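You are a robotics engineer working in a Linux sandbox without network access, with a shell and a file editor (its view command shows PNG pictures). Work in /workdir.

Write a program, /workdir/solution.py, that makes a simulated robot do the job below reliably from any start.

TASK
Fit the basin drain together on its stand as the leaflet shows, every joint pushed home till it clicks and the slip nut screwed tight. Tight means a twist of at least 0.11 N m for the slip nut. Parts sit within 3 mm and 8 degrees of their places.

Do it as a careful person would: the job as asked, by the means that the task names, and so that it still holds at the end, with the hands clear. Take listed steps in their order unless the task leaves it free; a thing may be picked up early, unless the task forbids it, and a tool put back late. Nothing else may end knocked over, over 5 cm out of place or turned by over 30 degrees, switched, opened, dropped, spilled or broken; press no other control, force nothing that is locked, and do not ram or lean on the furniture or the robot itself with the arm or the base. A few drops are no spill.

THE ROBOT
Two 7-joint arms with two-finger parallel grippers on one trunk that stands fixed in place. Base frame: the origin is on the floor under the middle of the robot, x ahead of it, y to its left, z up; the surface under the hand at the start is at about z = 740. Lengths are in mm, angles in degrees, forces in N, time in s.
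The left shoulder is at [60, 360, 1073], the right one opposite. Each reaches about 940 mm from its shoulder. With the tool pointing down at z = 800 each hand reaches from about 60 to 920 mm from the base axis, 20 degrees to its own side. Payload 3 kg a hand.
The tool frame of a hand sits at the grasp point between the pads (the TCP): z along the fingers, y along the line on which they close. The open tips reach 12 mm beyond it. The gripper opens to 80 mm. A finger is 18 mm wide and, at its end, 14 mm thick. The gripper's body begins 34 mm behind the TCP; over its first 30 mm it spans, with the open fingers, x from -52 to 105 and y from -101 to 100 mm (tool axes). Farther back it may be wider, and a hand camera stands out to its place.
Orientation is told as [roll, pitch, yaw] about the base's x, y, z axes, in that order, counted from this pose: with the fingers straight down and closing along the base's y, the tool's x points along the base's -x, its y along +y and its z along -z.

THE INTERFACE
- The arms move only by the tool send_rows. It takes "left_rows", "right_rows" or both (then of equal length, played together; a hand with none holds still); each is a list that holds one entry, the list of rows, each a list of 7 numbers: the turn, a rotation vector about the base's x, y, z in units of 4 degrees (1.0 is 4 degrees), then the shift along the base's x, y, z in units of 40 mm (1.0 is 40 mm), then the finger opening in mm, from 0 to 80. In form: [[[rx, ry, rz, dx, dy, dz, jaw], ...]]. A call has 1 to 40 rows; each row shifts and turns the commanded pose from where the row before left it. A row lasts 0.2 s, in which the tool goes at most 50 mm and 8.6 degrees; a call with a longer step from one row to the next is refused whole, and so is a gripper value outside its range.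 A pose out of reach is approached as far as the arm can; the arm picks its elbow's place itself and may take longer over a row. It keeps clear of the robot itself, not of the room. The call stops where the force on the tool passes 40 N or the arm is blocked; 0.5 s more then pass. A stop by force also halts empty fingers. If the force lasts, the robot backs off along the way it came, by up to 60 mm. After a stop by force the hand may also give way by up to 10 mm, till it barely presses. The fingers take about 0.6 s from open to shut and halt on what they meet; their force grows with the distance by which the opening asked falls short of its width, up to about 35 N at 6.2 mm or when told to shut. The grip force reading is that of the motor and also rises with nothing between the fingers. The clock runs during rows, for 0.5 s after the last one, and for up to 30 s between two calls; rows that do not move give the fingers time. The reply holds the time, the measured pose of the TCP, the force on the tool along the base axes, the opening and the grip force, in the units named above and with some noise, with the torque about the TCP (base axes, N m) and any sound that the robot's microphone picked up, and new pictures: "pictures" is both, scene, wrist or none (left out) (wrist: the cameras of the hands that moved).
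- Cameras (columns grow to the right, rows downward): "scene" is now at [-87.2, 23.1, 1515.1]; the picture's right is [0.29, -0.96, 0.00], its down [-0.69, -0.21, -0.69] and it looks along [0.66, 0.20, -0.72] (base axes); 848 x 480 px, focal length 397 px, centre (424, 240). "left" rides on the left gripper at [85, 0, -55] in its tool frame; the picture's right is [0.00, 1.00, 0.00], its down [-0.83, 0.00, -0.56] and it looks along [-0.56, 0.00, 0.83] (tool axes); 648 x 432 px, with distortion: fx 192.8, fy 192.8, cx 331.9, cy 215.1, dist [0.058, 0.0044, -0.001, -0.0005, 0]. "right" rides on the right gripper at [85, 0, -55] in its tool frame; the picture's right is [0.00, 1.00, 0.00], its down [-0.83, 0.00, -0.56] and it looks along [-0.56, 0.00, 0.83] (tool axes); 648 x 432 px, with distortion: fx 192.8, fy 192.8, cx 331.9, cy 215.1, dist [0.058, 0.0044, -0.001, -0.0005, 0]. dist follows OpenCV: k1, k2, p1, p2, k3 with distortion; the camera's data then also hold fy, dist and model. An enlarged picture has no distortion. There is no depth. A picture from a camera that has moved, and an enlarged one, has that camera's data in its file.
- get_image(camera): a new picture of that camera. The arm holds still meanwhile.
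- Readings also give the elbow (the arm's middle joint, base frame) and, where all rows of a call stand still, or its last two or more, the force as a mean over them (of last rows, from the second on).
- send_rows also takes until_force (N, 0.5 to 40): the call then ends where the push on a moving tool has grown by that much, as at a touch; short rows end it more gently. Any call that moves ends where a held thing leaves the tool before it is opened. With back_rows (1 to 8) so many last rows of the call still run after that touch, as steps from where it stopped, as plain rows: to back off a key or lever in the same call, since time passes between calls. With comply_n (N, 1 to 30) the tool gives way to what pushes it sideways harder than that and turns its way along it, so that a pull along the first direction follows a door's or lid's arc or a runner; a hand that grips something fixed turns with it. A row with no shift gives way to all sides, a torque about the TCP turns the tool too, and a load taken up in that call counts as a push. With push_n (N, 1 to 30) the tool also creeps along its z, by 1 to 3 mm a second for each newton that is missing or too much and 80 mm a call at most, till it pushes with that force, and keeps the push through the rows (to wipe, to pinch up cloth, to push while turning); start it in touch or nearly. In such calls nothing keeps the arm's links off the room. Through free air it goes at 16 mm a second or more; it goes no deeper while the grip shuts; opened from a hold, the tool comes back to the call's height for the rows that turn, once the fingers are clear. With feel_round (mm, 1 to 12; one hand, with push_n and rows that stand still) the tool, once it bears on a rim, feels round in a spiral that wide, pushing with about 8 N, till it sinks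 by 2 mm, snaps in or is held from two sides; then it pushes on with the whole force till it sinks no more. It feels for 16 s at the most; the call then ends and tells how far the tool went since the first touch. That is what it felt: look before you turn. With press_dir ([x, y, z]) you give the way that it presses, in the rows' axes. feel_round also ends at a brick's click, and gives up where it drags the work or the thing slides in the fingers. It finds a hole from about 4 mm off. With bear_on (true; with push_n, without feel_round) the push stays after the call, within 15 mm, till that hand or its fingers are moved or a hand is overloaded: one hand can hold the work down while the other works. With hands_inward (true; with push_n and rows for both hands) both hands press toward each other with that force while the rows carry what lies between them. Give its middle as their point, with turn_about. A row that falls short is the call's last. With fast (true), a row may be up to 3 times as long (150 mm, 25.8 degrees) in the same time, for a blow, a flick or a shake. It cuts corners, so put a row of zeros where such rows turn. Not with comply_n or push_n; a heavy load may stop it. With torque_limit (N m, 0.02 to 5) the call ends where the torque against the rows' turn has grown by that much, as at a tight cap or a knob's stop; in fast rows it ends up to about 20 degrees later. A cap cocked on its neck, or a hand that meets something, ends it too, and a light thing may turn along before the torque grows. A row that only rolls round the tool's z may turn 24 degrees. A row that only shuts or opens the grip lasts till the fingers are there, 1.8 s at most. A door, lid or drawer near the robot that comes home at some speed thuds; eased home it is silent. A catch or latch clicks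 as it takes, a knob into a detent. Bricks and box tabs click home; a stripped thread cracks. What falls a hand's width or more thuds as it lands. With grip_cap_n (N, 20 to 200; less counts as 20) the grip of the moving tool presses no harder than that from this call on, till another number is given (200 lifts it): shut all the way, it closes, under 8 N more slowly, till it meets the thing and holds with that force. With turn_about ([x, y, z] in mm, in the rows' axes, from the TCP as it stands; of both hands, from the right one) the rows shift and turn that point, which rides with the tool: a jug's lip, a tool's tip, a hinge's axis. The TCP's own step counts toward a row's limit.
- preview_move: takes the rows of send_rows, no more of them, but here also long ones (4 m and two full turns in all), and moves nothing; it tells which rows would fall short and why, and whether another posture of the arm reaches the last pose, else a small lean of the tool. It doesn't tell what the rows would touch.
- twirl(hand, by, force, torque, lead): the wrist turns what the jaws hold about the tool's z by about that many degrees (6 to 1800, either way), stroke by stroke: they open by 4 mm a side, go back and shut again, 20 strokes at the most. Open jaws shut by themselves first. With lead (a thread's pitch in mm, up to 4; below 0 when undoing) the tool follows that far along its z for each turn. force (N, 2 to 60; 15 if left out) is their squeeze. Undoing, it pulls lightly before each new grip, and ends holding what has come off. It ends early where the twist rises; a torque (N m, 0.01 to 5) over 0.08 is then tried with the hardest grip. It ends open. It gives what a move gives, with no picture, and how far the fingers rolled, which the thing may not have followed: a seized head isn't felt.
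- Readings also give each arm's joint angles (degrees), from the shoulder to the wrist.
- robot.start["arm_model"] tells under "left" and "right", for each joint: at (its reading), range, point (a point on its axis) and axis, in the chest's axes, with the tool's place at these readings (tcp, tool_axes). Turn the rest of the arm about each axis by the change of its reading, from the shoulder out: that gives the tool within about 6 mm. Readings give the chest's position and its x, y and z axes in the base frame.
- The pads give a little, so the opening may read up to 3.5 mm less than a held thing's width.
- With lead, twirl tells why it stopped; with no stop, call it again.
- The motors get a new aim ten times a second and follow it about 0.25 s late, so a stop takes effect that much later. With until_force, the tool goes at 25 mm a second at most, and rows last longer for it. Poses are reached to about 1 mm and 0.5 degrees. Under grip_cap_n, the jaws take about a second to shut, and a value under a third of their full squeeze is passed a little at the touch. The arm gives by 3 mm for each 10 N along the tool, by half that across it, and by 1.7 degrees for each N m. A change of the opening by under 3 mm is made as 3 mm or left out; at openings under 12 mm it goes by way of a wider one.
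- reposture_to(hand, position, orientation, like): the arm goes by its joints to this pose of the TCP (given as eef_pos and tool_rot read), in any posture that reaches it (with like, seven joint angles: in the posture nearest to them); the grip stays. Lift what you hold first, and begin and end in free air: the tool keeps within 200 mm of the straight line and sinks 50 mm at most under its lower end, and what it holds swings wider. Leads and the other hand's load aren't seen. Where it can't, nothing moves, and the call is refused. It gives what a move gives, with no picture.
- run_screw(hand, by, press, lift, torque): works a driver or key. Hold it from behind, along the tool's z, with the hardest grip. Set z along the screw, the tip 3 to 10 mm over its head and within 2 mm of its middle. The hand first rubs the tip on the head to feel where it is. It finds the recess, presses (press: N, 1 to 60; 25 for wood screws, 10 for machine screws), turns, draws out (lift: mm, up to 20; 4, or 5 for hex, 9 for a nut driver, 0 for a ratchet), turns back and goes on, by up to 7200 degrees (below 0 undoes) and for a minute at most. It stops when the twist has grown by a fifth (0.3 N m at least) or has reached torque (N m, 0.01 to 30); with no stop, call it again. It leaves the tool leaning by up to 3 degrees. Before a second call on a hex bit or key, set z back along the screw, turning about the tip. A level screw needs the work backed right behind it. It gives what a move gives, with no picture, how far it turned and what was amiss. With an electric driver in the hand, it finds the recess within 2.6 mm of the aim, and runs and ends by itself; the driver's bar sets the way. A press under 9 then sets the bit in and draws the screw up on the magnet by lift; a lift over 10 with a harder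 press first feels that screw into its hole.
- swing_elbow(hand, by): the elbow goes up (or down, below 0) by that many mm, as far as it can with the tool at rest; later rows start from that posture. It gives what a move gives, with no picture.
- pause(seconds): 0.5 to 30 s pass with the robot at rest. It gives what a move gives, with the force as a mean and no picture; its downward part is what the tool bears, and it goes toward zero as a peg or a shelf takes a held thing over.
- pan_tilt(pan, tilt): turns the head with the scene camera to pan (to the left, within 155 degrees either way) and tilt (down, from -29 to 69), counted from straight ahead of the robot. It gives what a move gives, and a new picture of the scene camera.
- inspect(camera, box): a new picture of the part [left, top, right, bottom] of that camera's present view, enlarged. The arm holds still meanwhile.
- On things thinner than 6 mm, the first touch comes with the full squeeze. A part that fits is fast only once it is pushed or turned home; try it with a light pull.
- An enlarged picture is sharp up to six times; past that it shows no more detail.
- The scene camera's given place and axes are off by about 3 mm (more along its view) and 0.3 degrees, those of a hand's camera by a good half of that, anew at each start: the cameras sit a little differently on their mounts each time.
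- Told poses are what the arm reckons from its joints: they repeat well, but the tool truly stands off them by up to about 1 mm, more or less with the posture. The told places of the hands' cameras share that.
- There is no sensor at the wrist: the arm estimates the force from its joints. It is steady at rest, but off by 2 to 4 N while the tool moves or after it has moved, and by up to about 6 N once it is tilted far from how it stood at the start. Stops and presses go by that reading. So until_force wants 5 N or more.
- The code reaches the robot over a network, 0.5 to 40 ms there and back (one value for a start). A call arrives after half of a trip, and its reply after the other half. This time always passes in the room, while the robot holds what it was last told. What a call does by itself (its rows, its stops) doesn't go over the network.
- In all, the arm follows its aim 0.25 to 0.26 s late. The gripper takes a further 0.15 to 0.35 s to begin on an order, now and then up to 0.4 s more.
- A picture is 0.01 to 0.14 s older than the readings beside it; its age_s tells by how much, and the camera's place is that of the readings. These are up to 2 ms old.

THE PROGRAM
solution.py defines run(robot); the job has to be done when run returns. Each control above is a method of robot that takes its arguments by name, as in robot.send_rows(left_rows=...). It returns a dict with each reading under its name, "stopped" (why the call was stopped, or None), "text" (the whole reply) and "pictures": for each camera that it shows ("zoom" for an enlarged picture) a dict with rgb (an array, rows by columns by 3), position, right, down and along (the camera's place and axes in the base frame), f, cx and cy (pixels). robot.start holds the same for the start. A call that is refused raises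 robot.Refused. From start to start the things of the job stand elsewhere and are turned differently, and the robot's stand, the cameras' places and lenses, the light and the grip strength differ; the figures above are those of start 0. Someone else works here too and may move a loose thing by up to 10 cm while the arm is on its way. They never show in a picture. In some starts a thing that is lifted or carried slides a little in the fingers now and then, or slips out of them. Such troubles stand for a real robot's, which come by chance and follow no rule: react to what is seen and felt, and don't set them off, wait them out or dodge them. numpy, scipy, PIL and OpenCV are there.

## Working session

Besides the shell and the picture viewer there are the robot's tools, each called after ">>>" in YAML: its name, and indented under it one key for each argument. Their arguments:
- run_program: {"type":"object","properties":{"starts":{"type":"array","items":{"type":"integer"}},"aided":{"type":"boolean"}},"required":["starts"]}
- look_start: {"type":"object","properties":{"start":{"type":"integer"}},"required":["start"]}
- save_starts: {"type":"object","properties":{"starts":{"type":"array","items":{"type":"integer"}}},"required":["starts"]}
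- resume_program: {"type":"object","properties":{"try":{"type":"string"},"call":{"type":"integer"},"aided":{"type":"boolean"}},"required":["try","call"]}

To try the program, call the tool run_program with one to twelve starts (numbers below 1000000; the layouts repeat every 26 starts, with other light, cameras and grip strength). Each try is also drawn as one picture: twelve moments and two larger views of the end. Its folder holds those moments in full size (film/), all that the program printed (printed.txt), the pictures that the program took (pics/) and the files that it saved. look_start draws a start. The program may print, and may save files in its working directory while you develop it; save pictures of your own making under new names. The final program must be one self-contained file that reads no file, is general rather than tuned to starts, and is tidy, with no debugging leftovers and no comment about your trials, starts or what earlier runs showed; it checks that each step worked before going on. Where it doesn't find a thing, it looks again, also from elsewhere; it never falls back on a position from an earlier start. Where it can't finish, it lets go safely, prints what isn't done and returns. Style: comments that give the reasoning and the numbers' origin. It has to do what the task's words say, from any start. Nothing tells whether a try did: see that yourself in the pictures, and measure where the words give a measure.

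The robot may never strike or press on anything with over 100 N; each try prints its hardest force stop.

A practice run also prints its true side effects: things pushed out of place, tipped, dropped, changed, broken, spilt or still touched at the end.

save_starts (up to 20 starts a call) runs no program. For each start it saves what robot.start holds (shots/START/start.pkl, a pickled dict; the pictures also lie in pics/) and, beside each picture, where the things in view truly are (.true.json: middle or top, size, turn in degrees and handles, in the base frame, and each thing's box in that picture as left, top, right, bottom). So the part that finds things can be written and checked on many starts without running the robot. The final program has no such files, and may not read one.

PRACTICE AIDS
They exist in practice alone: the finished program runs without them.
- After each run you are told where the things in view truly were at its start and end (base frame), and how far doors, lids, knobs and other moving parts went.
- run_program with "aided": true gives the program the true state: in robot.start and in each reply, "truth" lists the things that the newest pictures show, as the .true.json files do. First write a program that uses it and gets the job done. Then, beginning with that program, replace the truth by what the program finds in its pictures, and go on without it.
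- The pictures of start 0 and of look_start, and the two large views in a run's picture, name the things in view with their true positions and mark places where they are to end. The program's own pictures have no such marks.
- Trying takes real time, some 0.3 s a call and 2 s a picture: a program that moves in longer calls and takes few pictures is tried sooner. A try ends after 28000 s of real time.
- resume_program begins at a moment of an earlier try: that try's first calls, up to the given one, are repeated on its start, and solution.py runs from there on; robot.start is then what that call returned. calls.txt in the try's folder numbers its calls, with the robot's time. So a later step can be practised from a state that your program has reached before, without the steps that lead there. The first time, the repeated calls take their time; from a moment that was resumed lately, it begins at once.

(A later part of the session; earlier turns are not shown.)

```bash
cd /workdir; ls dev; wc -l dev/[a-f]_*.py; grep -n os.environ dev/[a-e]_*.py; ls runs | tail -5
```

```text
a_geom.py
b_arm.py
basic.py
both.sh
c1.py
c2.py
c3.pkl
c3.py
c_vision.old
c_vision.py
cases.pkl
cases.py
d1.py
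d2.py
d3.py
d4.py
d5.py
d6.py
d_plan.py
e1.py
e_job.old
e_job.py
ed.py
f_dev.py
g1.py
g2.py
g3.py
g4.py
g5.py
g6.py
geo0.py
h1.py
h2.py
h3.py
kin.txt
l.sh
last.sh
lg.sh
lib.py
look_new.pkl
look_old.pkl
m.png
m0.png
m1.png
m2.png
mk.sh
mkd.sh
mont.py
o1.png
o1.py
o1.txt
o2.png
o2.py
o2.txt
o3.png
o4.png
off.py
p1.py
rec.py
s1.py
s2.py
st1.py
st2.py
stop.py
summ.py
t2.py
t3.py
t4.py
t5.py
t6.py
t_arm.py
t_cmp.py
t_false.py
t_hold.py
t_kin.py
t_look.py
t_part.py
t_plan.py
t_survey.py
tq.sh
x.py
x1.py
x2.py
x3.py
x4.py
x5.py
x6.py
x7.py
   344 dev/a_geom.py
   123 dev/b_arm.py
   252 dev/c_vision.py
   368 dev/d_plan.py
   789 dev/e_job.py
   117 dev/f_dev.py
  1993 total
031_start124
031_start125
031_start127
031_start128
031_start129
```

```bash
cd /workdir/dev; cat e_job.py | sed -n 1,520p
```

```text
# ------------------------------------------------------------------------------------------ robot

class Trouble(Exception):
    """A step did not work out; the job takes a fresh look and tries again."""


HANDS = ('left', 'right')
PARKED = {'left': (450, 480, 1170), 'right': (450, -330, 1150)}  # there neither arm hides the bench from the head


def other(hand):
    return HANDS[hand == 'left']


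class Load:
    """A part in a hand: hold is its pose in the tool frame, width the one at which it is gripped."""

    def __init__(self, hand, name, hold, width):
        self.hand, self.name, self.hold, self.width, self.part = hand, name, hold, width, PARTS[name]
        self.tried = False  # whether it has been offered to its joint

    def balls(self):
        return balls_at(self.hold[None], load_balls(self.part))[0]


class Body:
    """The robot's calls, in terms of poses."""

    def __init__(self, robot):
        self.robot, self.now = robot, dict(robot.start)
        chest = pose(np.array(self.now['chest axes']).T, self.now['chest position'])
        self.arms = {hand: Arm(self.now['arm_model'][hand], chest) for hand in HANDS}
        self.lenses = dict(self.now['pictures'])
        self.mounts = {hand: inv(self.tool(hand)) @ self.camera_pose(hand) for hand in HANDS}
        self.jaws = {hand: 80.0 for hand in HANDS}
        self.load = None
        self.heard = ''  # the sounds since this was last emptied

    def camera_pose(self, camera):
        lens = self.lenses[camera]
        return pose(np.array([lens['right'], lens['down'], lens['along']]).T, lens['position'])

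    def tool(self, hand):
        R = Rotation.from_euler('xyz', self.now[hand + '_tool_rot'], degrees=True).as_matrix()
        return pose(R @ TOOL_DOWN, self.now[hand + '_eef_pos'])

    def joints(self, hand):
        return np.array(self.now[hand + '_joint angles'], float)

    def width(self, hand):
        return float(self.now[hand + '_grip_width'])

    def carries(self, hand):
        return self.load is not None and self.load.hand == hand

    def carried(self):
        """The pose of the part that is being carried."""
        return self.tool(self.load.hand) @ self.load.hold

    def hand_balls(self, hand):
        return np.vstack([hand_balls(self.width(hand))] + ([self.load.balls()] if self.carries(hand) else []))

    def balls(self, hand, Q=None):
        """The arm, its hand and its load as balls, as they stand or in each of the postures Q."""
        tools, links = self.arms[hand].balls(self.joints(hand)[None] if Q is None else Q)
        return np.concatenate([links, balls_at(tools, self.hand_balls(hand))], 1)

    def call(self, control, **arguments):
        try:
            reply = getattr(self.robot, control)(**arguments)
        except self.robot.Refused as refusal:
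            raise Trouble(f'{control} was refused: {refusal}') from None
        self.now.update(reply)
        self.heard += ''.join(line for line in reply['text'].splitlines() if line.startswith('heard'))
        if self.load and self.width(self.load.hand) < self.load.width - 12:
            self.load = None
            raise Trouble('the part slipped out of the fingers')
        return reply

    def rows(self, hand, count, turn_by=np.zeros(3), shift_by=np.zeros(3), **options):
        row = [*map(float, turn_by / 4 / count), *map(float, shift_by / 40 / count), float(self.jaws[hand])]
        return self.call('send_rows', **{hand + '_rows': [[row] * count]}, pictures='none', **options)

    def move(self, hand, T, pace=20.0, spin=6.0, about=np.zeros(3), **options):
        """Straight to the pose T, by pace mm or spin degrees a row; tells why the move was stopped, if it was.

        about: the point of the tool frame that goes straight while the tool turns.
        """
        tool = self.tool(hand)
        shift_by, turn_by = gap(tool @ shift(about), T @ shift(about))
        count = int(np.clip(np.ceil(max(norm(shift_by) / pace, norm(turn_by) / spin)), 1, 40))
        if about.any():
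            options['turn_about'] = (tool[:3, :3] @ about).tolist()
        return self.rows(hand, count, turn_by, shift_by, **options)['stopped']

    def aim(self, hand, T, within=0.6, tries=2):
        """Takes out what is left after a move, which ends up to 1 mm and 0.5 degrees off; a degree counts as 2 mm."""
        for _ in range(tries):
            shift_by, turn_by = gap(self.tool(hand), T)
            if max(norm(shift_by), 2 * norm(turn_by)) > within:
                self.move(hand, T)

    def set_jaws(self, hand, opening):
        if opening > 0 and self.carries(hand):
            self.load = None
        if opening != self.jaws[hand]:
            self.jaws[hand] = opening
            self.rows(hand, 1)

    def grip(self, hand, width):
        self.set_jaws(hand, 0)
        if not -5 < self.width(hand) - width < 2:  # the pads give by up to 3.5 mm
            raise Trouble('the fingers did not close on the part')

    def press(self, hand, way, force, count, **options):
        """An arm that presses down also thrusts outward, by 0.3 of the force; leaning the way inward by 0.15 takes that out."""
        outward = unit((self.tool(hand)[:3, 3] - self.arms[hand].points[0]) * [1, 1, 0])
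        self.rows(hand, count, push_n=force, press_dir=unit(way + 0.15 * way[2] * outward).tolist(), **options)

    def swing(self, hand, q):
        """To the posture q, in pieces short enough for the arm to go straight in its joints."""
        start = self.joints(hand)
        change = np.abs(q - start)
        for posture in np.linspace(start, q, 2 + int(change[:6].max() / 50))[1:] if change.max() > 3.5 else ():
            T = self.arms[hand].chain(posture[None])[0][0]
            R = T[:3, :3] @ TOOL_DOWN
            angles = [heading(R[2, :0:-1]), -float(np.degrees(np.arcsin(np.clip(R[2, 0], -1, 1)))), heading(R[:, 0])]
            reply = self.call('reposture_to', hand=hand, position=T[:3, 3].tolist(), orientation=angles, like=posture.tolist())
            if reply['stopped']:
                raise Trouble(reply['stopped'])

    def enlarge(self, camera, low, high):
        """The enlarged picture of what lies between two directions (right, down; per unit of depth)."""
        lens = self.lenses[camera]
        size = lens['rgb'].shape[1::-1]
        low, high = (np.clip(np.array([lens['cx'], lens['cy']]) + lens['f'] * np.array(d), 0, size) for d in (low, high))
        if (high - low).min() < 20:
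            raise Trouble('the camera does not see that place')
        return self.call('inspect', camera=camera, box=[int(c) for c in (*low, *high)])['pictures']['zoom']

    def look(self, hand, P, margin):
        """A view of the hand's camera that holds the points P with margin mm round them."""
        q = place(inv(self.tool(hand) @ self.mounts[hand]), P)
        depth = np.maximum(q[:, 2:], 30)
        picture = self.enlarge(hand, ((q[:, :2] - margin) / depth).min(0), ((q[:, :2] + margin) / depth).max(0))
        return View([picture], hand_shape(self.width(hand) + 1).at(self.tool(hand)))

    def overview(self):
        """The work area from the head, in two enlarged halves: about 0.9 mm a pixel."""
        if norm(np.subtract(self.now['head pan, tilt'], (0, 42))) > 1:
            self.lenses['scene'] = self.call('pan_tilt', pan=0, tilt=42)['pictures']['scene']
        return View([self.enlarge('scene', (left, -0.18), (left + 0.665, 0.196)) for left in (-0.82, -0.34)])


# -------------------------------------------------------------------------------------- workplace

FOUND, SURE = 0.38, 0.5  # merits: what counts as having seen a part, and as leaving no doubt
WORK_AREA = (480, -320, 1150, 830)  # of the bench, as (x, y, x, y)
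LOOKOUTS = (('left', 230), ('left', 540), ('right', -90))  # each hand sees a strip of it 440 mm wide
# The surest first: what is found is left out of the picture when the next is sought.
SEARCH_ORDER = ('medium pipe', 'long pipe', 'short pipe', 'cap', 'trap', 'stand', 'tee', 'adapter', 'leaflet', 'slip nut', 'tailpiece')


class Workplace(Body):
    """Knows what stands where, and moves the arms round it."""

    def __init__(self, robot):
        super().__init__(robot)
        self.parts = dict(PARTS)  # the stand's entry grows by what is fitted
        self.at = {}              # the poses of the stand, the leaflet and the loose parts
        self.fitted = {}          # the fitted parts' poses in the stand's frame
        self.lost = set()         # what the hands' cameras have to seek, as the head missed it or was wrong about it
        self.rough = set()        # what only the head has seen: its camera is off by up to 25 mm on the bench
        self.bias = np.zeros(3)   # that error, as far as the hands' cameras have shown it
        self.slack = 0.0          # how much of the room wanted the present plan gives up
        self.wall = self.front = self.stand_home = None

    def attach(self, name, seat):
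        self.fitted[name] = seat
        self.parts['stand'] = make_stand(self.assembly())

    def assembly(self, *but):
        return sum((PARTS[name].shape.at(T) for name, T in self.fitted.items() if name not in but), Shape())

    def shapes(self, *but):
        return [self.parts[name].shape.at(T) for name, T in self.at.items() if name not in but]

    def others(self, *but):
        return sum(self.shapes(*but), Shape())

    def room(self, hand, *but, also=(), slack=0.0):
        clutter = Shape().box([450, -900, BENCH_Z], [1200, -330, BENCH_Z + 100])  # somebody else's things lie there
        return Room([*self.shapes(*but), *also, clutter, Balls(self.balls(other(hand))[0])], self.wall or np.inf, self.slack + slack)

    def travel(self, hand, q):
        route = find_route(self.arms[hand], self.room(hand), self.joints(hand), q, self.hand_balls(hand))
        if route is None:
            raise Trouble('no free way for the arm')
        for posture in route:
            self.swing(hand, posture)

    def park(self, hand, spot=None):
        """Takes the arm out of the head's view; but a load stays low over the bench, in case it should slip."""
        T = self.tool(hand)
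        if self.wall is None and T[1, 3] > 600:  # it may start between two studs of the wall: straight out of there first
            self.move(hand, moved(T, (600 - T[1, 3]) * EY))
        if not self.carries(hand):
            return self.travel(hand, self.arms[hand].solve(pose(TOOL_DOWN, spot or PARKED[hand])[None])[0][0])
        side = self.wall - 190 if hand == 'left' else -210
        tools = np.array([pose(R, (self.front + x, side, z)) for R in (T[:3, :3], TOOL_DOWN) for x in (120, 170) for z in range(860, 1100, 40)])
        costs, postures = rate(self.arms[hand], self.room(hand, slack=-15), [(tools, self.hand_balls(hand))])
        if np.isfinite(costs).any():
            self.travel(hand, postures[(costs + tools[:, 2, 3] / 100).argmin()])

    def find(self, view, name, area, merits):
        """Searches the area for the thing.  It keeps its old place unless it shows better elsewhere: it may just be hidden."""
        if name != 'leaflet':  # only that stands beyond the hands' reach
            area = (*area[:2], min(area[2], 1000), area[3])
        T, merit = search(view, self.parts[name], self.others(name), area)
        if merit >= np.clip(merits[name] + 0.1, FOUND, SURE):
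            self.at[name], merits[name] = T, merit
            self.rough.add(name)
        return merit

    def survey(self):
        """Parks the arms and finds every thing afresh, as somebody may have moved it; with a load, only the stand."""
        for hand in HANDS:
            self.park(hand)
        view = self.overview()
        view.eye += self.bias
        names = ['stand'] if self.load else [name for name in SEARCH_ORDER if name not in self.fitted]
        merits = dict.fromkeys(names, 0.0)
        for name in filter(self.at.__contains__, names):
            seen, merits[name] = confirm(view, self.parts[name], self.at[name], self.others(name), reach=9.0)
            if merits[name] >= SURE and norm(gap(self.at[name], seen)[0]) > 6:
                self.at[name] = seen
                self.rough.add(name)
        for name in names:
            if merits[name] < SURE and self.find(view, name, WORK_AREA, merits) > SURE + 0.15:
                self.lost.discard(name)
        if self.wall is None:
            self.wall = wall_line(view, self.others())
        self.lost |= set(names) - set(self.at)
        for hand, y in LOOKOUTS:
            missing = [name for name in names if name in self.lost]
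            if missing and not self.carries(hand):
                self.park(hand, (600, y, 1120))
                area = (WORK_AREA[0], y - 220, WORK_AREA[2], y + 220)
                view = self.look(hand, np.array([[x, side, BENCH_Z] for x in (520, 950) for side in area[1::2]]), 30)
                self.lost -= {name for name in missing if self.find(view, name, area, merits) >= SURE}
                self.park(hand)
        self.need('stand', 'leaflet')
        if self.stand_home is None:
            with contextlib.suppress(Trouble):  # this shows the head's error before a hand comes near to anything
                self.see_stand('left', PARTS['stand'].shape.skin())
            self.stand_home, self.front = self.at['stand'], self.others().skin()[:, 0].min()

    def need(self, *names):
        for name in names:
            if name not in self.at:
                raise Trouble(f'the {name} is nowhere to be seen')

    def note(self, name, T):
        """Takes down a pose seen by a hand.  What the head got wrong here, it got wrong for the neighbours too."""
        error = gap(self.at[name], T)[0] * [1, 1, 0]
        if name in self.rough and norm(error) < (15 if self.bias.any() else 45):  # more than that, and it was moved
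            self.bias += error
            self.wall += error[1]
            for neighbour in self.rough:
                self.at[neighbour] = moved(self.at[neighbour], error)
        self.rough.discard(name)
        self.lost.discard(name)
        self.at[name] = T

    def see_part(self, hand, name):
        """Refines the pose of a part on the bench with the hand's camera."""
        part, was = PARTS[name], self.at[name]
        x, y, _ = place(was, part.middle[None])[0]
        view = self.look(hand, place(was, part.skin), 22)
        T, merit = search(view, part, self.others(name), (x - 25, y - 25, x + 26, y + 26), expected=was)
        if merit < FOUND:
            del self.at[name]
            self.lost.add(name)
            raise Trouble(f'the {name} is not where it was')
        self.note(name, part.nearest(T, was))

    def see_stand(self, hand, near, margin=50, turned=1.0):
        """Refines the stand's pose with the hand's camera, by what lies round the points near (in its frame).

        turned: by how many degrees its heading may be off.
        """
        T = self.at['stand']
        T = shift([*T[:2, 3], BENCH_Z]) @ turn(EZ, heading(T[:3, 0]))
        view = self.look(hand, place(T, near), margin)
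        others = self.others('stand') + (self.load.part.shape.at(self.carried()) if self.load else Shape())
        shape, pivot = self.parts['stand'].shape, place(T, near).mean(0)

        def fit(guess):
            return settle(view, shape, guess, (10, 10, 2, 0.1, 0.1, turned), others, 7.0, pivot=pivot)

        slides = np.mgrid[-36:37:3.0, -36:37:3.0, 0:1].reshape(3, -1).T
        P, across = view.outline(shape.at(T), others)
        slide = slides[view.along_creases(view.creases(pivot), P, across, slides).argmax()] if len(P) else slides[0]
        still, slid = fit(T), fit(moved(T, slide))
        T, edges = slid if slid[1] > still[1] + 0.03 else still
        if edges < 0.4:
            raise Trouble('the stand is not where it was')
        self.note('stand', T)
        return view

    def see_joint(self, hand, name):
        """Where the part has to go, going by what it is fitted onto: the parts sit up to 2 degrees askew in each other."""
        joint = JOINTS[name]
        if name == 'tee':  # it stays as it is turned, and half a degree is 2 mm at the trap's far end
            self.see_stand(hand, PARTS['stand'].shape.skin(), 10)
        view = self.see_stand(hand, place(joint.seat, PARTS[name].skin), turned=0.01 if name == 'tee' else 1.0)
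        stand = self.at['stand']
        if joint.onto == 'stand':
            return stand @ joint.seat
        mouth, was = place(stand, joint.mouth(PARTS[name])[None]), stand @ self.fitted[joint.onto]
        others = self.others('stand') + self.assembly(joint.onto).at(stand) + PARTS[name].shape.at(self.carried())
        T = settle(view, PARTS[joint.onto].shape, was, (1.2, 1.2, 1.2, 2, 2, 2), others, 3.0, pivot=mouth[0])[0]
        way, tilt = stand[:3, :3] @ joint.way, gap(was, T)[1]
        tilt -= way * (tilt @ way)
        # The joint's play takes up the first degree, so that the errors don't add up along the drain.
        return moved(turn(unit(tilt), max(norm(tilt) - 1, 0), mouth[0]) @ stand @ joint.seat, (place(T @ inv(was), mouth) - mouth)[0])

    def see_hold(self):
        """Refines the load's pose in the hand, and tells whether it was seen to sit much as reckoned.

        Between flat pads a part can slide and swivel, but hardly move across them.
        """
        load, tool = self.load, self.tool(self.load.hand)
        view = self.look(load.hand, place(self.carried(), load.part.skin), 15)

        def in_sight(hold):
            return view.outline(load.part.shape.at(tool @ hold), Shape())

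        def on_pads(holds):
            """The pads' corners are 13 mm from their middle; the tee and the trap can't slide far."""
            pads = place(inv(holds), PADS[None])[..., 0, :]
            return norm(pads[..., :2], axis=-1) < 13 if load.part.is_round else norm(pads - place(inv(load.hold), PADS[None]), axis=-1) < 30

        def fit(hold, reach, play=(5, 2, 5, 1.5, 6, 3)):
            """Far from the old hold it has to fit better; and it gains nothing by showing little of the part."""
            T, edges = settle(view, load.part.shape, tool @ hold, play, Shape(), reach, tool[:3, :3], tool[:3, 3])
            hold = inv(tool) @ T
            edges *= on_pads(hold).all() * min(len(in_sight(hold)[0]) / (0.8 * len(in_sight(load.hold)[0]) + 1), 1)
            across = place(hold @ inv(load.hold), PADS[None])[0, 1]
            return edges - 0.002 * norm(gap(load.hold, hold)[1]) - 0.02 * abs(across), edges, hold

        def best(fits):
            return max(fits, key=lambda result: result[0])

        creases, guesses = view.creases(tool[:3, 3]), []
        grid = np.mgrid[-45:46:3.0, 0:1, -45:46:3.0].reshape(3, -1).T
        for angle in range(-60, 61, 4):
            hold = turn(EY, angle, PADS) @ load.hold
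            P, across = in_sight(hold)
            slides = grid[on_pads(moved(np.tile(hold, (len(grid), 1, 1)), grid))]
            if len(P):
                thinned = np.diff(np.floor(np.cumsum(view.shares(P)) / 1.5), prepend=-1) > 0
                scores = view.along_creases(creases, P[thinned], across[thinned], slides @ tool[:3, :3].T) * np.sqrt(thinned.sum())
                guesses.append((scores.max(), moved(hold, slides[scores.argmax()])))
        guesses.sort(key=lambda guess: -guess[0])
        shifted = best(fit(hold, 6) for hold in [load.hold] + [hold for _, hold in guesses[:6]])
        for _ in range(3):  # a rim may have been taken for its neighbour: a little nearer or farther, or swivelled, may fit better
            hold, sight = shifted[2], unit(place(shifted[2], load.part.middle[None])[0] - HAND_CAMERA)
            better = best(fit(moved(turn(EY, angle, hold[:3, 3]) @ hold, by * sight), 3) for angle, by in ((-4, 0), (4, 0), (0, -5), (0, 5)))
            if better[0] < shifted[0] + 0.005:
                break
            shifted = better
        still = fit(load.hold, 3, (2, 2, 2, 1, 1, 1))
        _, edges, hold = shifted if shifted[0] > still[0] + 0.04 else still
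        if edges < 0.4:
            return False
        shift_by, turn_by = gap(load.hold, hold)
        load.hold = load.part.nearest(hold, load.hold)
        return norm(shift_by) < 3 and norm(turn_by) < 2


# -------------------------------------------------------------------------------------------- job

class Job(Workplace):
    def __init__(self, robot):
        super().__init__(robot)
        self.retreats = {}  # for a hand that is in among things, the pose from which it came
        self.cleared = set()  # the parts that have been moved out of the way

    def approach(self, hand, T):
        """From the hover to a pose next to things: slowly, so that a touch ends the move gently."""
        self.move(hand, backed(T, HOVER - 15))
        self.retreats[hand] = self.tool(hand)
        if self.move(hand, T, until_force=14):
            raise Trouble('the hand met something on its way')
        self.aim(hand, T, 1.0)

    def let_go(self, hand):
        self.set_jaws(hand, min(80.0, self.width(hand) + 16))
        self.move(hand, backed(self.tool(hand), BACK_OFF))
        self.retreats.pop(hand, None)

    def back_away(self):
        """Brings the hands out from among things; a carried part stays in its hand."""
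        for hand in sorted(self.retreats, reverse=True):
            if not self.carries(hand) and self.jaws[hand] == 0 and self.width(hand) > 10:
                self.set_jaws(hand, min(80.0, self.width(hand) + 16))
            self.move(hand, self.retreats.pop(hand), pace=8)

    # ---- taking a part

    def stand_places(self, name):
        """Where the stand may be for this joint, with a cost.  For a level one it can be drawn toward the right arm, and back."""
        stand = self.at['stand']
        places = [(stand, 0.0)]
        feet = np.mgrid[-70:276:23, -65:66:26, 15:16].reshape(3, -1).T
        for angle in (0, -25, -50) if JOINTS[name].level else ():
            for by in (35, 70, 105):
                T = moved(stand, (stand @ turn(EZ, angle))[:3, 0] * by)
                if self.others('stand', name).distance(place(T, feet)).min() < 8:
                    break
                places.append((T, 0.5 + by / 100))
        return places

    def rate_fits(self, hand, name, rate_at):
        """For each place of the stand: that place, and what rate_at(arm, room, seat, stations) says with its cost added."""
        joint = JOINTS[name]
        for stand, extra in self.stand_places(name) if hand == 'right' or not joint.level else ():  # the left one holds the stand
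            room = self.room(hand, name, 'stand', also=[self.parts['stand'].shape.at(stand)], slack=SLACK if self.load else 0.0)
            stations = functools.partial(fit_stations, way=stand[:3, :3] @ joint.way, depth=joint.depth)
            costs, *rest = rate_at(self.arms[hand], room, stand @ joint.seat, stations)
            yield stand, costs + extra, *rest

    def fit_costs(self, hand, name):
        """What it costs that hand to fit the part, for each kind of grasp."""
        grasps = grasps_of(name)
        rated = self.rate_fits(hand, name, lambda arm, room, seat, stations: rate_grasps(arm, room, grasps, seat[None], stations))
        return grasps.by_kind(np.min([np.full(len(grasps.poses), np.inf)] + [costs[0] for _, costs, _ in rated], axis=0))

    def plan(self, name, to_fit=True, drag=False):
        """Where nothing can be done with all the room wanted, some of that is given up."""
        for self.slack in (0.0, SLACK):
            costs = {hand: self.fit_costs(hand, name) if to_fit else np.zeros(grasps_of(name).kinds.max() + 1) for hand in HANDS}
            if any(np.isfinite(costs[hand]).any() for hand in HANDS):
                rooms = {hand: self.room(hand, name) for hand in HANDS}
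                plan = (plan_drag if drag else plan_pick)(self.arms, rooms, name, self.at[name], costs, self.front)
                if plan:
                    return plan
        return None

    def make_way(self, name):
        """Where no grasp serves: clears away the nearest loose part if those are to blame, else draws the part aside."""
        loose = {part: self.at.pop(part) for part in list(self.at) if part in JOINTS and part != name}
        blocked = self.plan(name) is not None
        self.at.update(loose)
        if blocked:
            ends = place(np.array([self.at[name], self.at['stand'] @ JOINTS[name].seat]), PARTS[name].middle[None])[:, 0]
            for part in sorted(loose, key=lambda part: PARTS[part].shape.at(loose[part]).distance(ends).min()):
                if part not in self.cleared and self.plan(part, to_fit=False):
                    self.cleared.add(part)
                    self.take(part, to_fit=False)
                    return self.put_down()
        plan = self.plan(name, drag=True)
        if plan is None:
            raise Trouble(f'no way to take the {name}')
        hand, hold, pull, posture = plan
        self.set_jaws(hand, ASTRIDE)
        self.travel(hand, posture)
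        self.see_part(hand, name)
        self.move(hand, backed(self.at[name] @ hold, 25))
        self.retreats[hand] = moved(self.tool(hand), 30 * EZ)
        self.move(hand, moved(self.at[name] @ hold, -8 * EZ), pace=2, until_force=5)
        self.press(hand, -EZ, 5, 30, shift_by=pull)
        self.retreats[hand] = moved(self.tool(hand), 60 * EZ)
        self.at[name] = moved(self.at[name], pull)
        self.back_away()
        self.survey()

    def take(self, name, to_fit=True):
        """Picks the part up.  Where that grasp doesn't serve to fit it, gives the poses to put it down in."""
        grasps = grasps_of(name)
        for _ in range(5):
            self.need(name)
            plan = self.plan(name, to_fit)
            if plan is None:
                self.make_way(name)
                continue
            hand, index, posture, places = plan
            width = grasps.widths[index]
            self.park(other(hand))
            self.set_jaws(hand, open_for(width))
            self.travel(hand, posture)
            self.see_part(hand, name)
            tool = self.at[name] @ grasps.poses[index]
            shift_by, turn_by = gap(self.tool(hand), backed(tool, HOVER))
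            costs = rate(self.arms[hand], self.room(hand, name, slack=SLACK), pick_stations(tool[None], width))[0]
            if norm(shift_by) < 25 and norm(turn_by) < 12 and np.isfinite(costs[0]):
                break
        else:
            raise Trouble(f'no settled way to take the {name}')
        self.approach(hand, tool)
        self.grip(hand, width)
        self.load = Load(hand, name, inv(self.tool(hand)) @ self.at.pop(name), width)
        del self.retreats[hand]
        self.move(hand, moved(self.tool(hand), 40 * EZ), pace=10)
        self.see_hold()
        return places

    def put_down(self, places=None):
        """Sets the load down in the first of the poses that the arm manages well, or wherever there is room."""
        load, hand = self.load, self.load.hand
        room = self.room(hand, slack=SLACK)
        anywhere = places is None
        if anywhere:
            places = np.concatenate(list(spare_places(room, load.part, self.front)))
        alike = grasps_of(load.name).alike
        tools = (places[:, None] @ alike).reshape(-1, 4, 4) @ inv(load.hold)
        costs, postures = rate(self.arms[hand], room, pick_stations(moved(tools, (8 if anywhere else 2) * EZ), load.width)[::-1])
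```

```bash
cd /workdir/dev; cat e_job.py | sed -n 520,790p
```

```text
        costs, postures = rate(self.arms[hand], room, pick_stations(moved(tools, (8 if anywhere else 2) * EZ), load.width)[::-1])
        costs += np.repeat(np.linspace(0, 1.5, len(places)), len(alike))
        if not np.isfinite(costs).any():
            if anywhere:
                raise Trouble(f'no place to put the {load.name} down')
            return self.put_down()
        goal = tools[costs.argmin()] @ load.hold
        self.travel(hand, postures[costs.argmin()])
        self.see_hold()
        tool = load.part.nearest(goal, self.carried()) @ inv(load.hold)
        if not self.move(hand, moved(tool, 12 * EZ), pace=5, until_force=10):
            self.move(hand, moved(tool, -8 * EZ), pace=2, until_force=5)
        self.at[load.name] = goal
        self.let_go(hand)
        self.park(hand)

    # ---- fitting it

    def steady_stand(self, stand, keep_clear):
        """The left hand takes the tee, as the stand slides at 5 N, and draws the stand to the pose given."""
        grasps, tee = grasps_of('tee'), self.fitted['tee']
        drawn = gap(self.at['stand'], stand)[0] * [1, 1, 0]
        room = self.room('left', also=[Balls(balls - [*drawn, -10]) for balls in keep_clear])
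        costs, postures = rate_grasps(self.arms['left'], room, grasps, (self.at['stand'] @ tee)[None],
                                      lambda tools, width: pick_stations(tools, width)[:3])
        index = (costs[0] + np.abs(grasps.poses[:, 2, 3] - 7.2) / 60).argmin()  # best at the height of the push
        if np.isinf(costs[0, index]):
            raise Trouble('no way to hold the stand')
        self.set_jaws('left', open_for(grasps.widths[index]))
        self.travel('left', postures[0, index])
        self.see_stand('left', place(tee, PARTS['tee'].skin))
        self.approach('left', self.at['stand'] @ tee @ grasps.poses[index])
        self.grip('left', grasps.widths[index])
        self.draw_stand(drawn)

    def draw_stand(self, by):
        """Slides the stand, which the left hand holds."""
        if norm(by) > 20:
            was = self.tool('left')
            self.move('left', moved(was, by * [1, 1, 0]), pace=5, until_force=20)
            by = gap(was, self.tool('left'))[0] * [1, 1, 0]
            self.at['stand'], self.retreats['left'] = moved(self.at['stand'], by), moved(self.retreats['left'], by)

    def vantage(self, tool, posture):
        """A posture near the tool's pose from which its camera sees the joint past the load and the fingers."""
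        load, hand = self.load, self.load.hand
        stand, seated = self.parts['stand'].shape.at(self.at['stand']), load.part.shape.at(self.at['stand'] @ JOINTS[load.name].seat)
        steps = np.array([tool[:3, :3] @ [0, side, -back] + up * EZ
                          for back in (0, 70, 140) for side in (0, -60, 60, -110, 110) for up in (25, 60)])
        tools = moved(np.tile(tool, (len(steps), 1, 1)), steps)
        postures, free = self.arms[hand].solve(tools, posture)
        room = self.room(hand)
        free &= room.clearance(self.arms[hand].balls(postures)[1]) > 0
        for share in (0.25, 0.5, 0.75, 1.0):  # the way from there to the joint is straight
            free &= room.around(moved(tools, (share - 1) * steps), self.hand_balls(hand)) > 8 * share

        def in_sight(i):
            camera = tools[i] @ self.mounts[hand]
            P = stand.outline(camera[:3, 3])[0]
            P = P[seated.distance(P) < 35]
            q = place(inv(camera), P)
            screen = (hand_shape(load.width) + load.part.shape.at(load.hold)).at(tools[i]) + self.others('stand')
            seen = (np.abs(q[:, :2]) < q[:, 2:] * [1.3, 0.9]).all(1) & ~screen.hides(P, camera[:3, 3])
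            return seen.mean() - (norm(steps[i]) + 3 * steps[i] @ self.arms[hand].whim[0]) / 600

        return postures[max(np.flatnonzero(free), key=in_sight, default=0)]

    def bring(self):
        """Carries the load to where its hand sees the joint; False if it can't be fitted as it is held."""
        load, hand = self.load, self.load.hand

        def rate_at(arm, room, seat, stations):
            path = stations(seat @ grasps_of(load.name).alike @ inv(load.hold), load.width)
            return *rate(arm, room, path), np.array([tools for tools, _ in path])

        options = [(costs.min(), stand, postures[costs.argmin()], paths[:, costs.argmin()])
                   for stand, costs, postures, paths in self.rate_fits(hand, load.name, rate_at)]
        cost, stand, posture, path = min(options, key=lambda option: option[0], default=(np.inf, None, None, None))
        if np.isinf(cost):
            return False
        if JOINTS[load.name].level:
            self.park(hand)
            self.steady_stand(stand, self.balls(hand, self.arms[hand].solve(path, posture)[0]))
        self.travel(hand, self.vantage(path[0], posture))
        return True

    def line_up(self, seat, way):
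        """Holds the load before its joint; gives the tool's pose at home, and whether the load had shifted in the fingers."""
        load = self.load
        for looks in range(4):
            home = load.part.nearest(seat, self.carried()) @ inv(load.hold)
            self.retreats.setdefault(load.hand, self.tool(load.hand))
            if self.move(load.hand, moved(home, -(JOINTS[load.name].depth + STAND_OFF) * way), pace=12, until_force=20):
                raise Trouble(f'the {load.name} met something on its way')
            self.retreats[load.hand] = self.tool(load.hand)
            if self.see_hold():
                return load.part.nearest(seat, self.carried()) @ inv(load.hold), looks > 0
        raise Trouble(f'the {load.name} does not keep still in the fingers')

    def feel_in(self, seat, way):
        """Feels for the way in by light touches, which drag nothing sideways; gives the tool's pose at home.

        A joint takes a part that is up to 0.9 mm off.  The spots lie 1.1 mm apart, like a sunflower's
        seeds.  The part may shift in the fingers meanwhile, so it is looked at again after every five
        touches, and when it sticks half way.
        """
        hand, depth, across = self.load.hand, JOINTS[self.load.name].depth, np.array(square_to(way))
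        k, stuck = 0, False
        for _ in range(30):
            if k % 5 == 0 or stuck:
                home, shifted = self.line_up(seat, way)
                if shifted:
                    k, stuck = 0, False
            aim = moved(home, 0.62 * np.sqrt(k) * np.array([np.cos(2.4 * k), np.sin(2.4 * k)]) @ across)
            self.move(hand, moved(aim, -(depth + 4) * way), pace=5)
            self.aim(hand, moved(aim, -(depth + 4) * way), 0.8 if k else 0.5)
            self.move(hand, moved(aim, 2 * way), pace=0.8, until_force=6)  # faster, and the lag would add 10 N
            short = gap(self.tool(hand), home)[0] @ way
            if short < (depth - 5 if stuck else 7):
                return home
            stuck = short < depth - 5
            k += not stuck
        raise Trouble(f'the {self.load.name} found no way in')

    def click(self, home, way):
        """Pushes till the joint clicks and stays so; tells whether it did."""
        load, hand = self.load, self.load.hand

        def is_fast():
            return self.heard.rfind('snap') > self.heard.rfind('pop')

        for attempt in range(3):
            if attempt:  # let go, the part finds the socket's line; and taken higher, the fingertips can't be what bears
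                self.set_jaws(hand, self.width(hand) + 8)
                self.move(hand, moved(self.tool(hand), -2 * way))
                self.grip(hand, load.width)
                self.load, load.hold = load, inv(self.tool(hand)) @ moved(self.tool(hand) @ load.hold, 2 * way)
            for force in (18, 30, 30):  # a joint takes up to 25 N, and friction some more
                if not is_fast():
                    self.press(hand, way, force, 8)
            if attempt and not is_fast():
                self.rows(hand, 4, shift_by=2 * way)  # up to 7 N more
            self.press(hand, way, 5, 8)  # else the arm would spring forward when the fingers open
            if is_fast() or gap(self.tool(hand), home)[0] @ way > 5 + 2 * attempt:  # jammed that far out, it would fall if let go
                break
        return is_fast()

    def push_home(self):
        load, hand, joint = self.load, self.load.hand, JOINTS[self.load.name]
        self.see_hold()
        seat = self.see_joint(hand, load.name)  # joint and load are seen with one camera held one way, so that its errors cancel
        way = (seat @ inv(joint.seat))[:3, :3] @ joint.way
        load.tried, self.heard = True, ''
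        home = self.feel_in(seat, way)

        def short_by():
            return gap(self.tool(hand), home)[0] @ way

        self.retreats[hand] = moved(self.tool(hand), (short_by() - joint.depth - STAND_OFF) * way)
        for _ in range(5) if load.name == 'tee' and 'snap' not in self.heard else ():
            astray = gap(self.tool(hand), home)[1][2]
            if abs(astray) > 0.2:
                self.move(hand, turn(EZ, astray, self.carried()[:3, 3]) @ self.tool(hand))
        if load.name == 'tailpiece':
            self.press(hand, way, 8, 10)
        if not (self.click(home, way) if joint.clicks else load.name == 'slip nut' or short_by() < 4):
            raise Trouble(f'the {load.name} did not go home')
        self.attach(load.name, NUT_LOOSE if load.name == 'slip nut' else joint.seat)
        self.let_go(hand)
        if joint.level:
            self.park(hand)
            self.draw_stand(gap(self.at['stand'], self.stand_home)[0])
            self.let_go('left')

    def fit(self, name):
        if self.load and (self.load.name != name or self.load.tried and self.see_hold()):
            self.put_down()  # it did not go in though no shift shows; the bench sets it straight
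        for _ in range(4):
            places = None if self.load else self.take(name)
            if places is None and self.bring():
                return self.push_home()
            self.put_down(places)
        raise Trouble(f'no grasp serves to fit the {name}')

    # ---- screwing the nut down

    def see_nut(self, hand):
        """Refines the stand's pose, and tells how far the nut has gone down the thread."""
        nut = PARTS['slip nut']
        view = self.see_stand(hand, place(NUT_LOOSE, nut.skin), turned=4.0)
        rest = make_stand(self.assembly('slip nut')).shape.at(self.at['stand'])
        fits = [settle(view, nut.shape, self.at['stand'] @ NUT_LOOSE @ shift(-down * EZ), (0.5, 0.5, 5, 0.3, 0.3, 0.1), rest, 4.0)
                for down in (0, NUT_TRAVEL / 2, NUT_TRAVEL)]
        T, edges = max(fits, key=lambda result: result[1])
        if edges < 0.4:
            raise Trouble('the slip nut is not on its thread')
        self.attach('slip nut', shift([*NUT_LOOSE[:2, 3], (inv(self.at['stand']) @ T)[2, 3]]))
        return NUT_LOOSE[2, 3] - self.fitted['slip nut'][2, 3]

    def wind(self, hand, first, arc, down):
        """Turns the nut on by some 300 degrees, in strokes from the pose first less down; tells whether it came tight.

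        The torque's reading wanders by up to 0.3 N m, so a rise of 0.4 N m is at least the 0.11 asked.
        It counts only where it stops two strokes running at their outset.  They are slow, as the stop
        comes 0.25 s late, and from about 1 N m on the stand turns along.
        """
        axis, stalls, turned = NUT_AHEAD * EZ, 0, 0.0
        self.approach(hand, moved(first, -down * EZ))
        for _ in range(300 // arc + 4):
            self.grip(hand, 54)
            start = self.tool(hand)
            stopped = self.move(hand, turn(EZ, -arc, place(start, axis[None])[0]) @ start, spin=2, about=axis, torque_limit=0.4)
            angle = norm(gap(start, self.tool(hand))[1])
            turned, stalls = turned + angle, stalls + 1 if stopped and angle < 12 else 0
            self.set_jaws(hand, NUT_OPEN)
            self.move(hand, moved(first, -min(down + NUT_PITCH * turned / 360, NUT_TRAVEL) * EZ), about=axis)
            if stalls == 2 or turned > 280 and not stopped:
                break
        self.back_away()
        return stalls == 2

    def tighten(self):
        def centre():  # high on the nut: the adapter's collar below is just as wide
            return place(self.at['stand'] @ NUT_LOOSE, np.zeros((1, 3)))[0] * [1, 1, 0] + (BENCH_Z + NUT_LOOSE[2, 3] + 14) * EZ

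        stand = make_stand(self.assembly('slip nut')).shape.at(self.at['stand'])
        for self.slack in (0.0, SLACK):
            plan = plan_strokes(self.arms, {hand: self.room(hand, 'stand', also=[stand]) for hand in HANDS}, centre())
            if plan:
                break
        else:
            raise Trouble('no way to turn the slip nut')
        hand, first, arc, posture = plan
        was, stalled = centre(), False
        self.travel(hand, posture)
        for _ in range(8):  # the strokes nudge the stand, so it is looked at again and again
            self.set_jaws(hand, 72)
            down = float(np.clip(self.see_nut(hand), 0, NUT_TRAVEL))
            if stalled and down > NUT_TRAVEL - 2.5:
                return
            stalled = self.wind(hand, moved(first, centre() - was), arc, down)
        raise Trouble('the slip nut did not come tight')

    # ---- the whole

    def persist(self, step, tries=8):
        """Does a step after a fresh look at the bench, again if need be; gives what stands in its way, or None."""
        chance = np.random.default_rng(0)
        for failures in range(tries):
            for arm in self.arms.values():  # one failure may be bad luck; after two, other grasps and views are tried
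                arm.whim = chance.normal(0, 0.35, (3, 3)) * (failures > 1)
            try:
                self.back_away()
                self.survey()
                return step()
            except Trouble as trouble:
                last = trouble
        return last


def run(robot):
    job = Job(robot)
    steps = [(f'fit the {name}', functools.partial(job.fit, name)) for name in JOINTS]
    steps.insert(list(JOINTS).index('slip nut') + 1, ('tighten the slip nut', job.tighten))
    for done, (_, step) in enumerate(steps):
        trouble = job.persist(step)
        if trouble:
            print(f'Stopped, as {trouble}.  Not done:', '; '.join(words for words, _ in steps[done:]))
            break
    job.persist(lambda: job.load and job.put_down(), tries=2)
```

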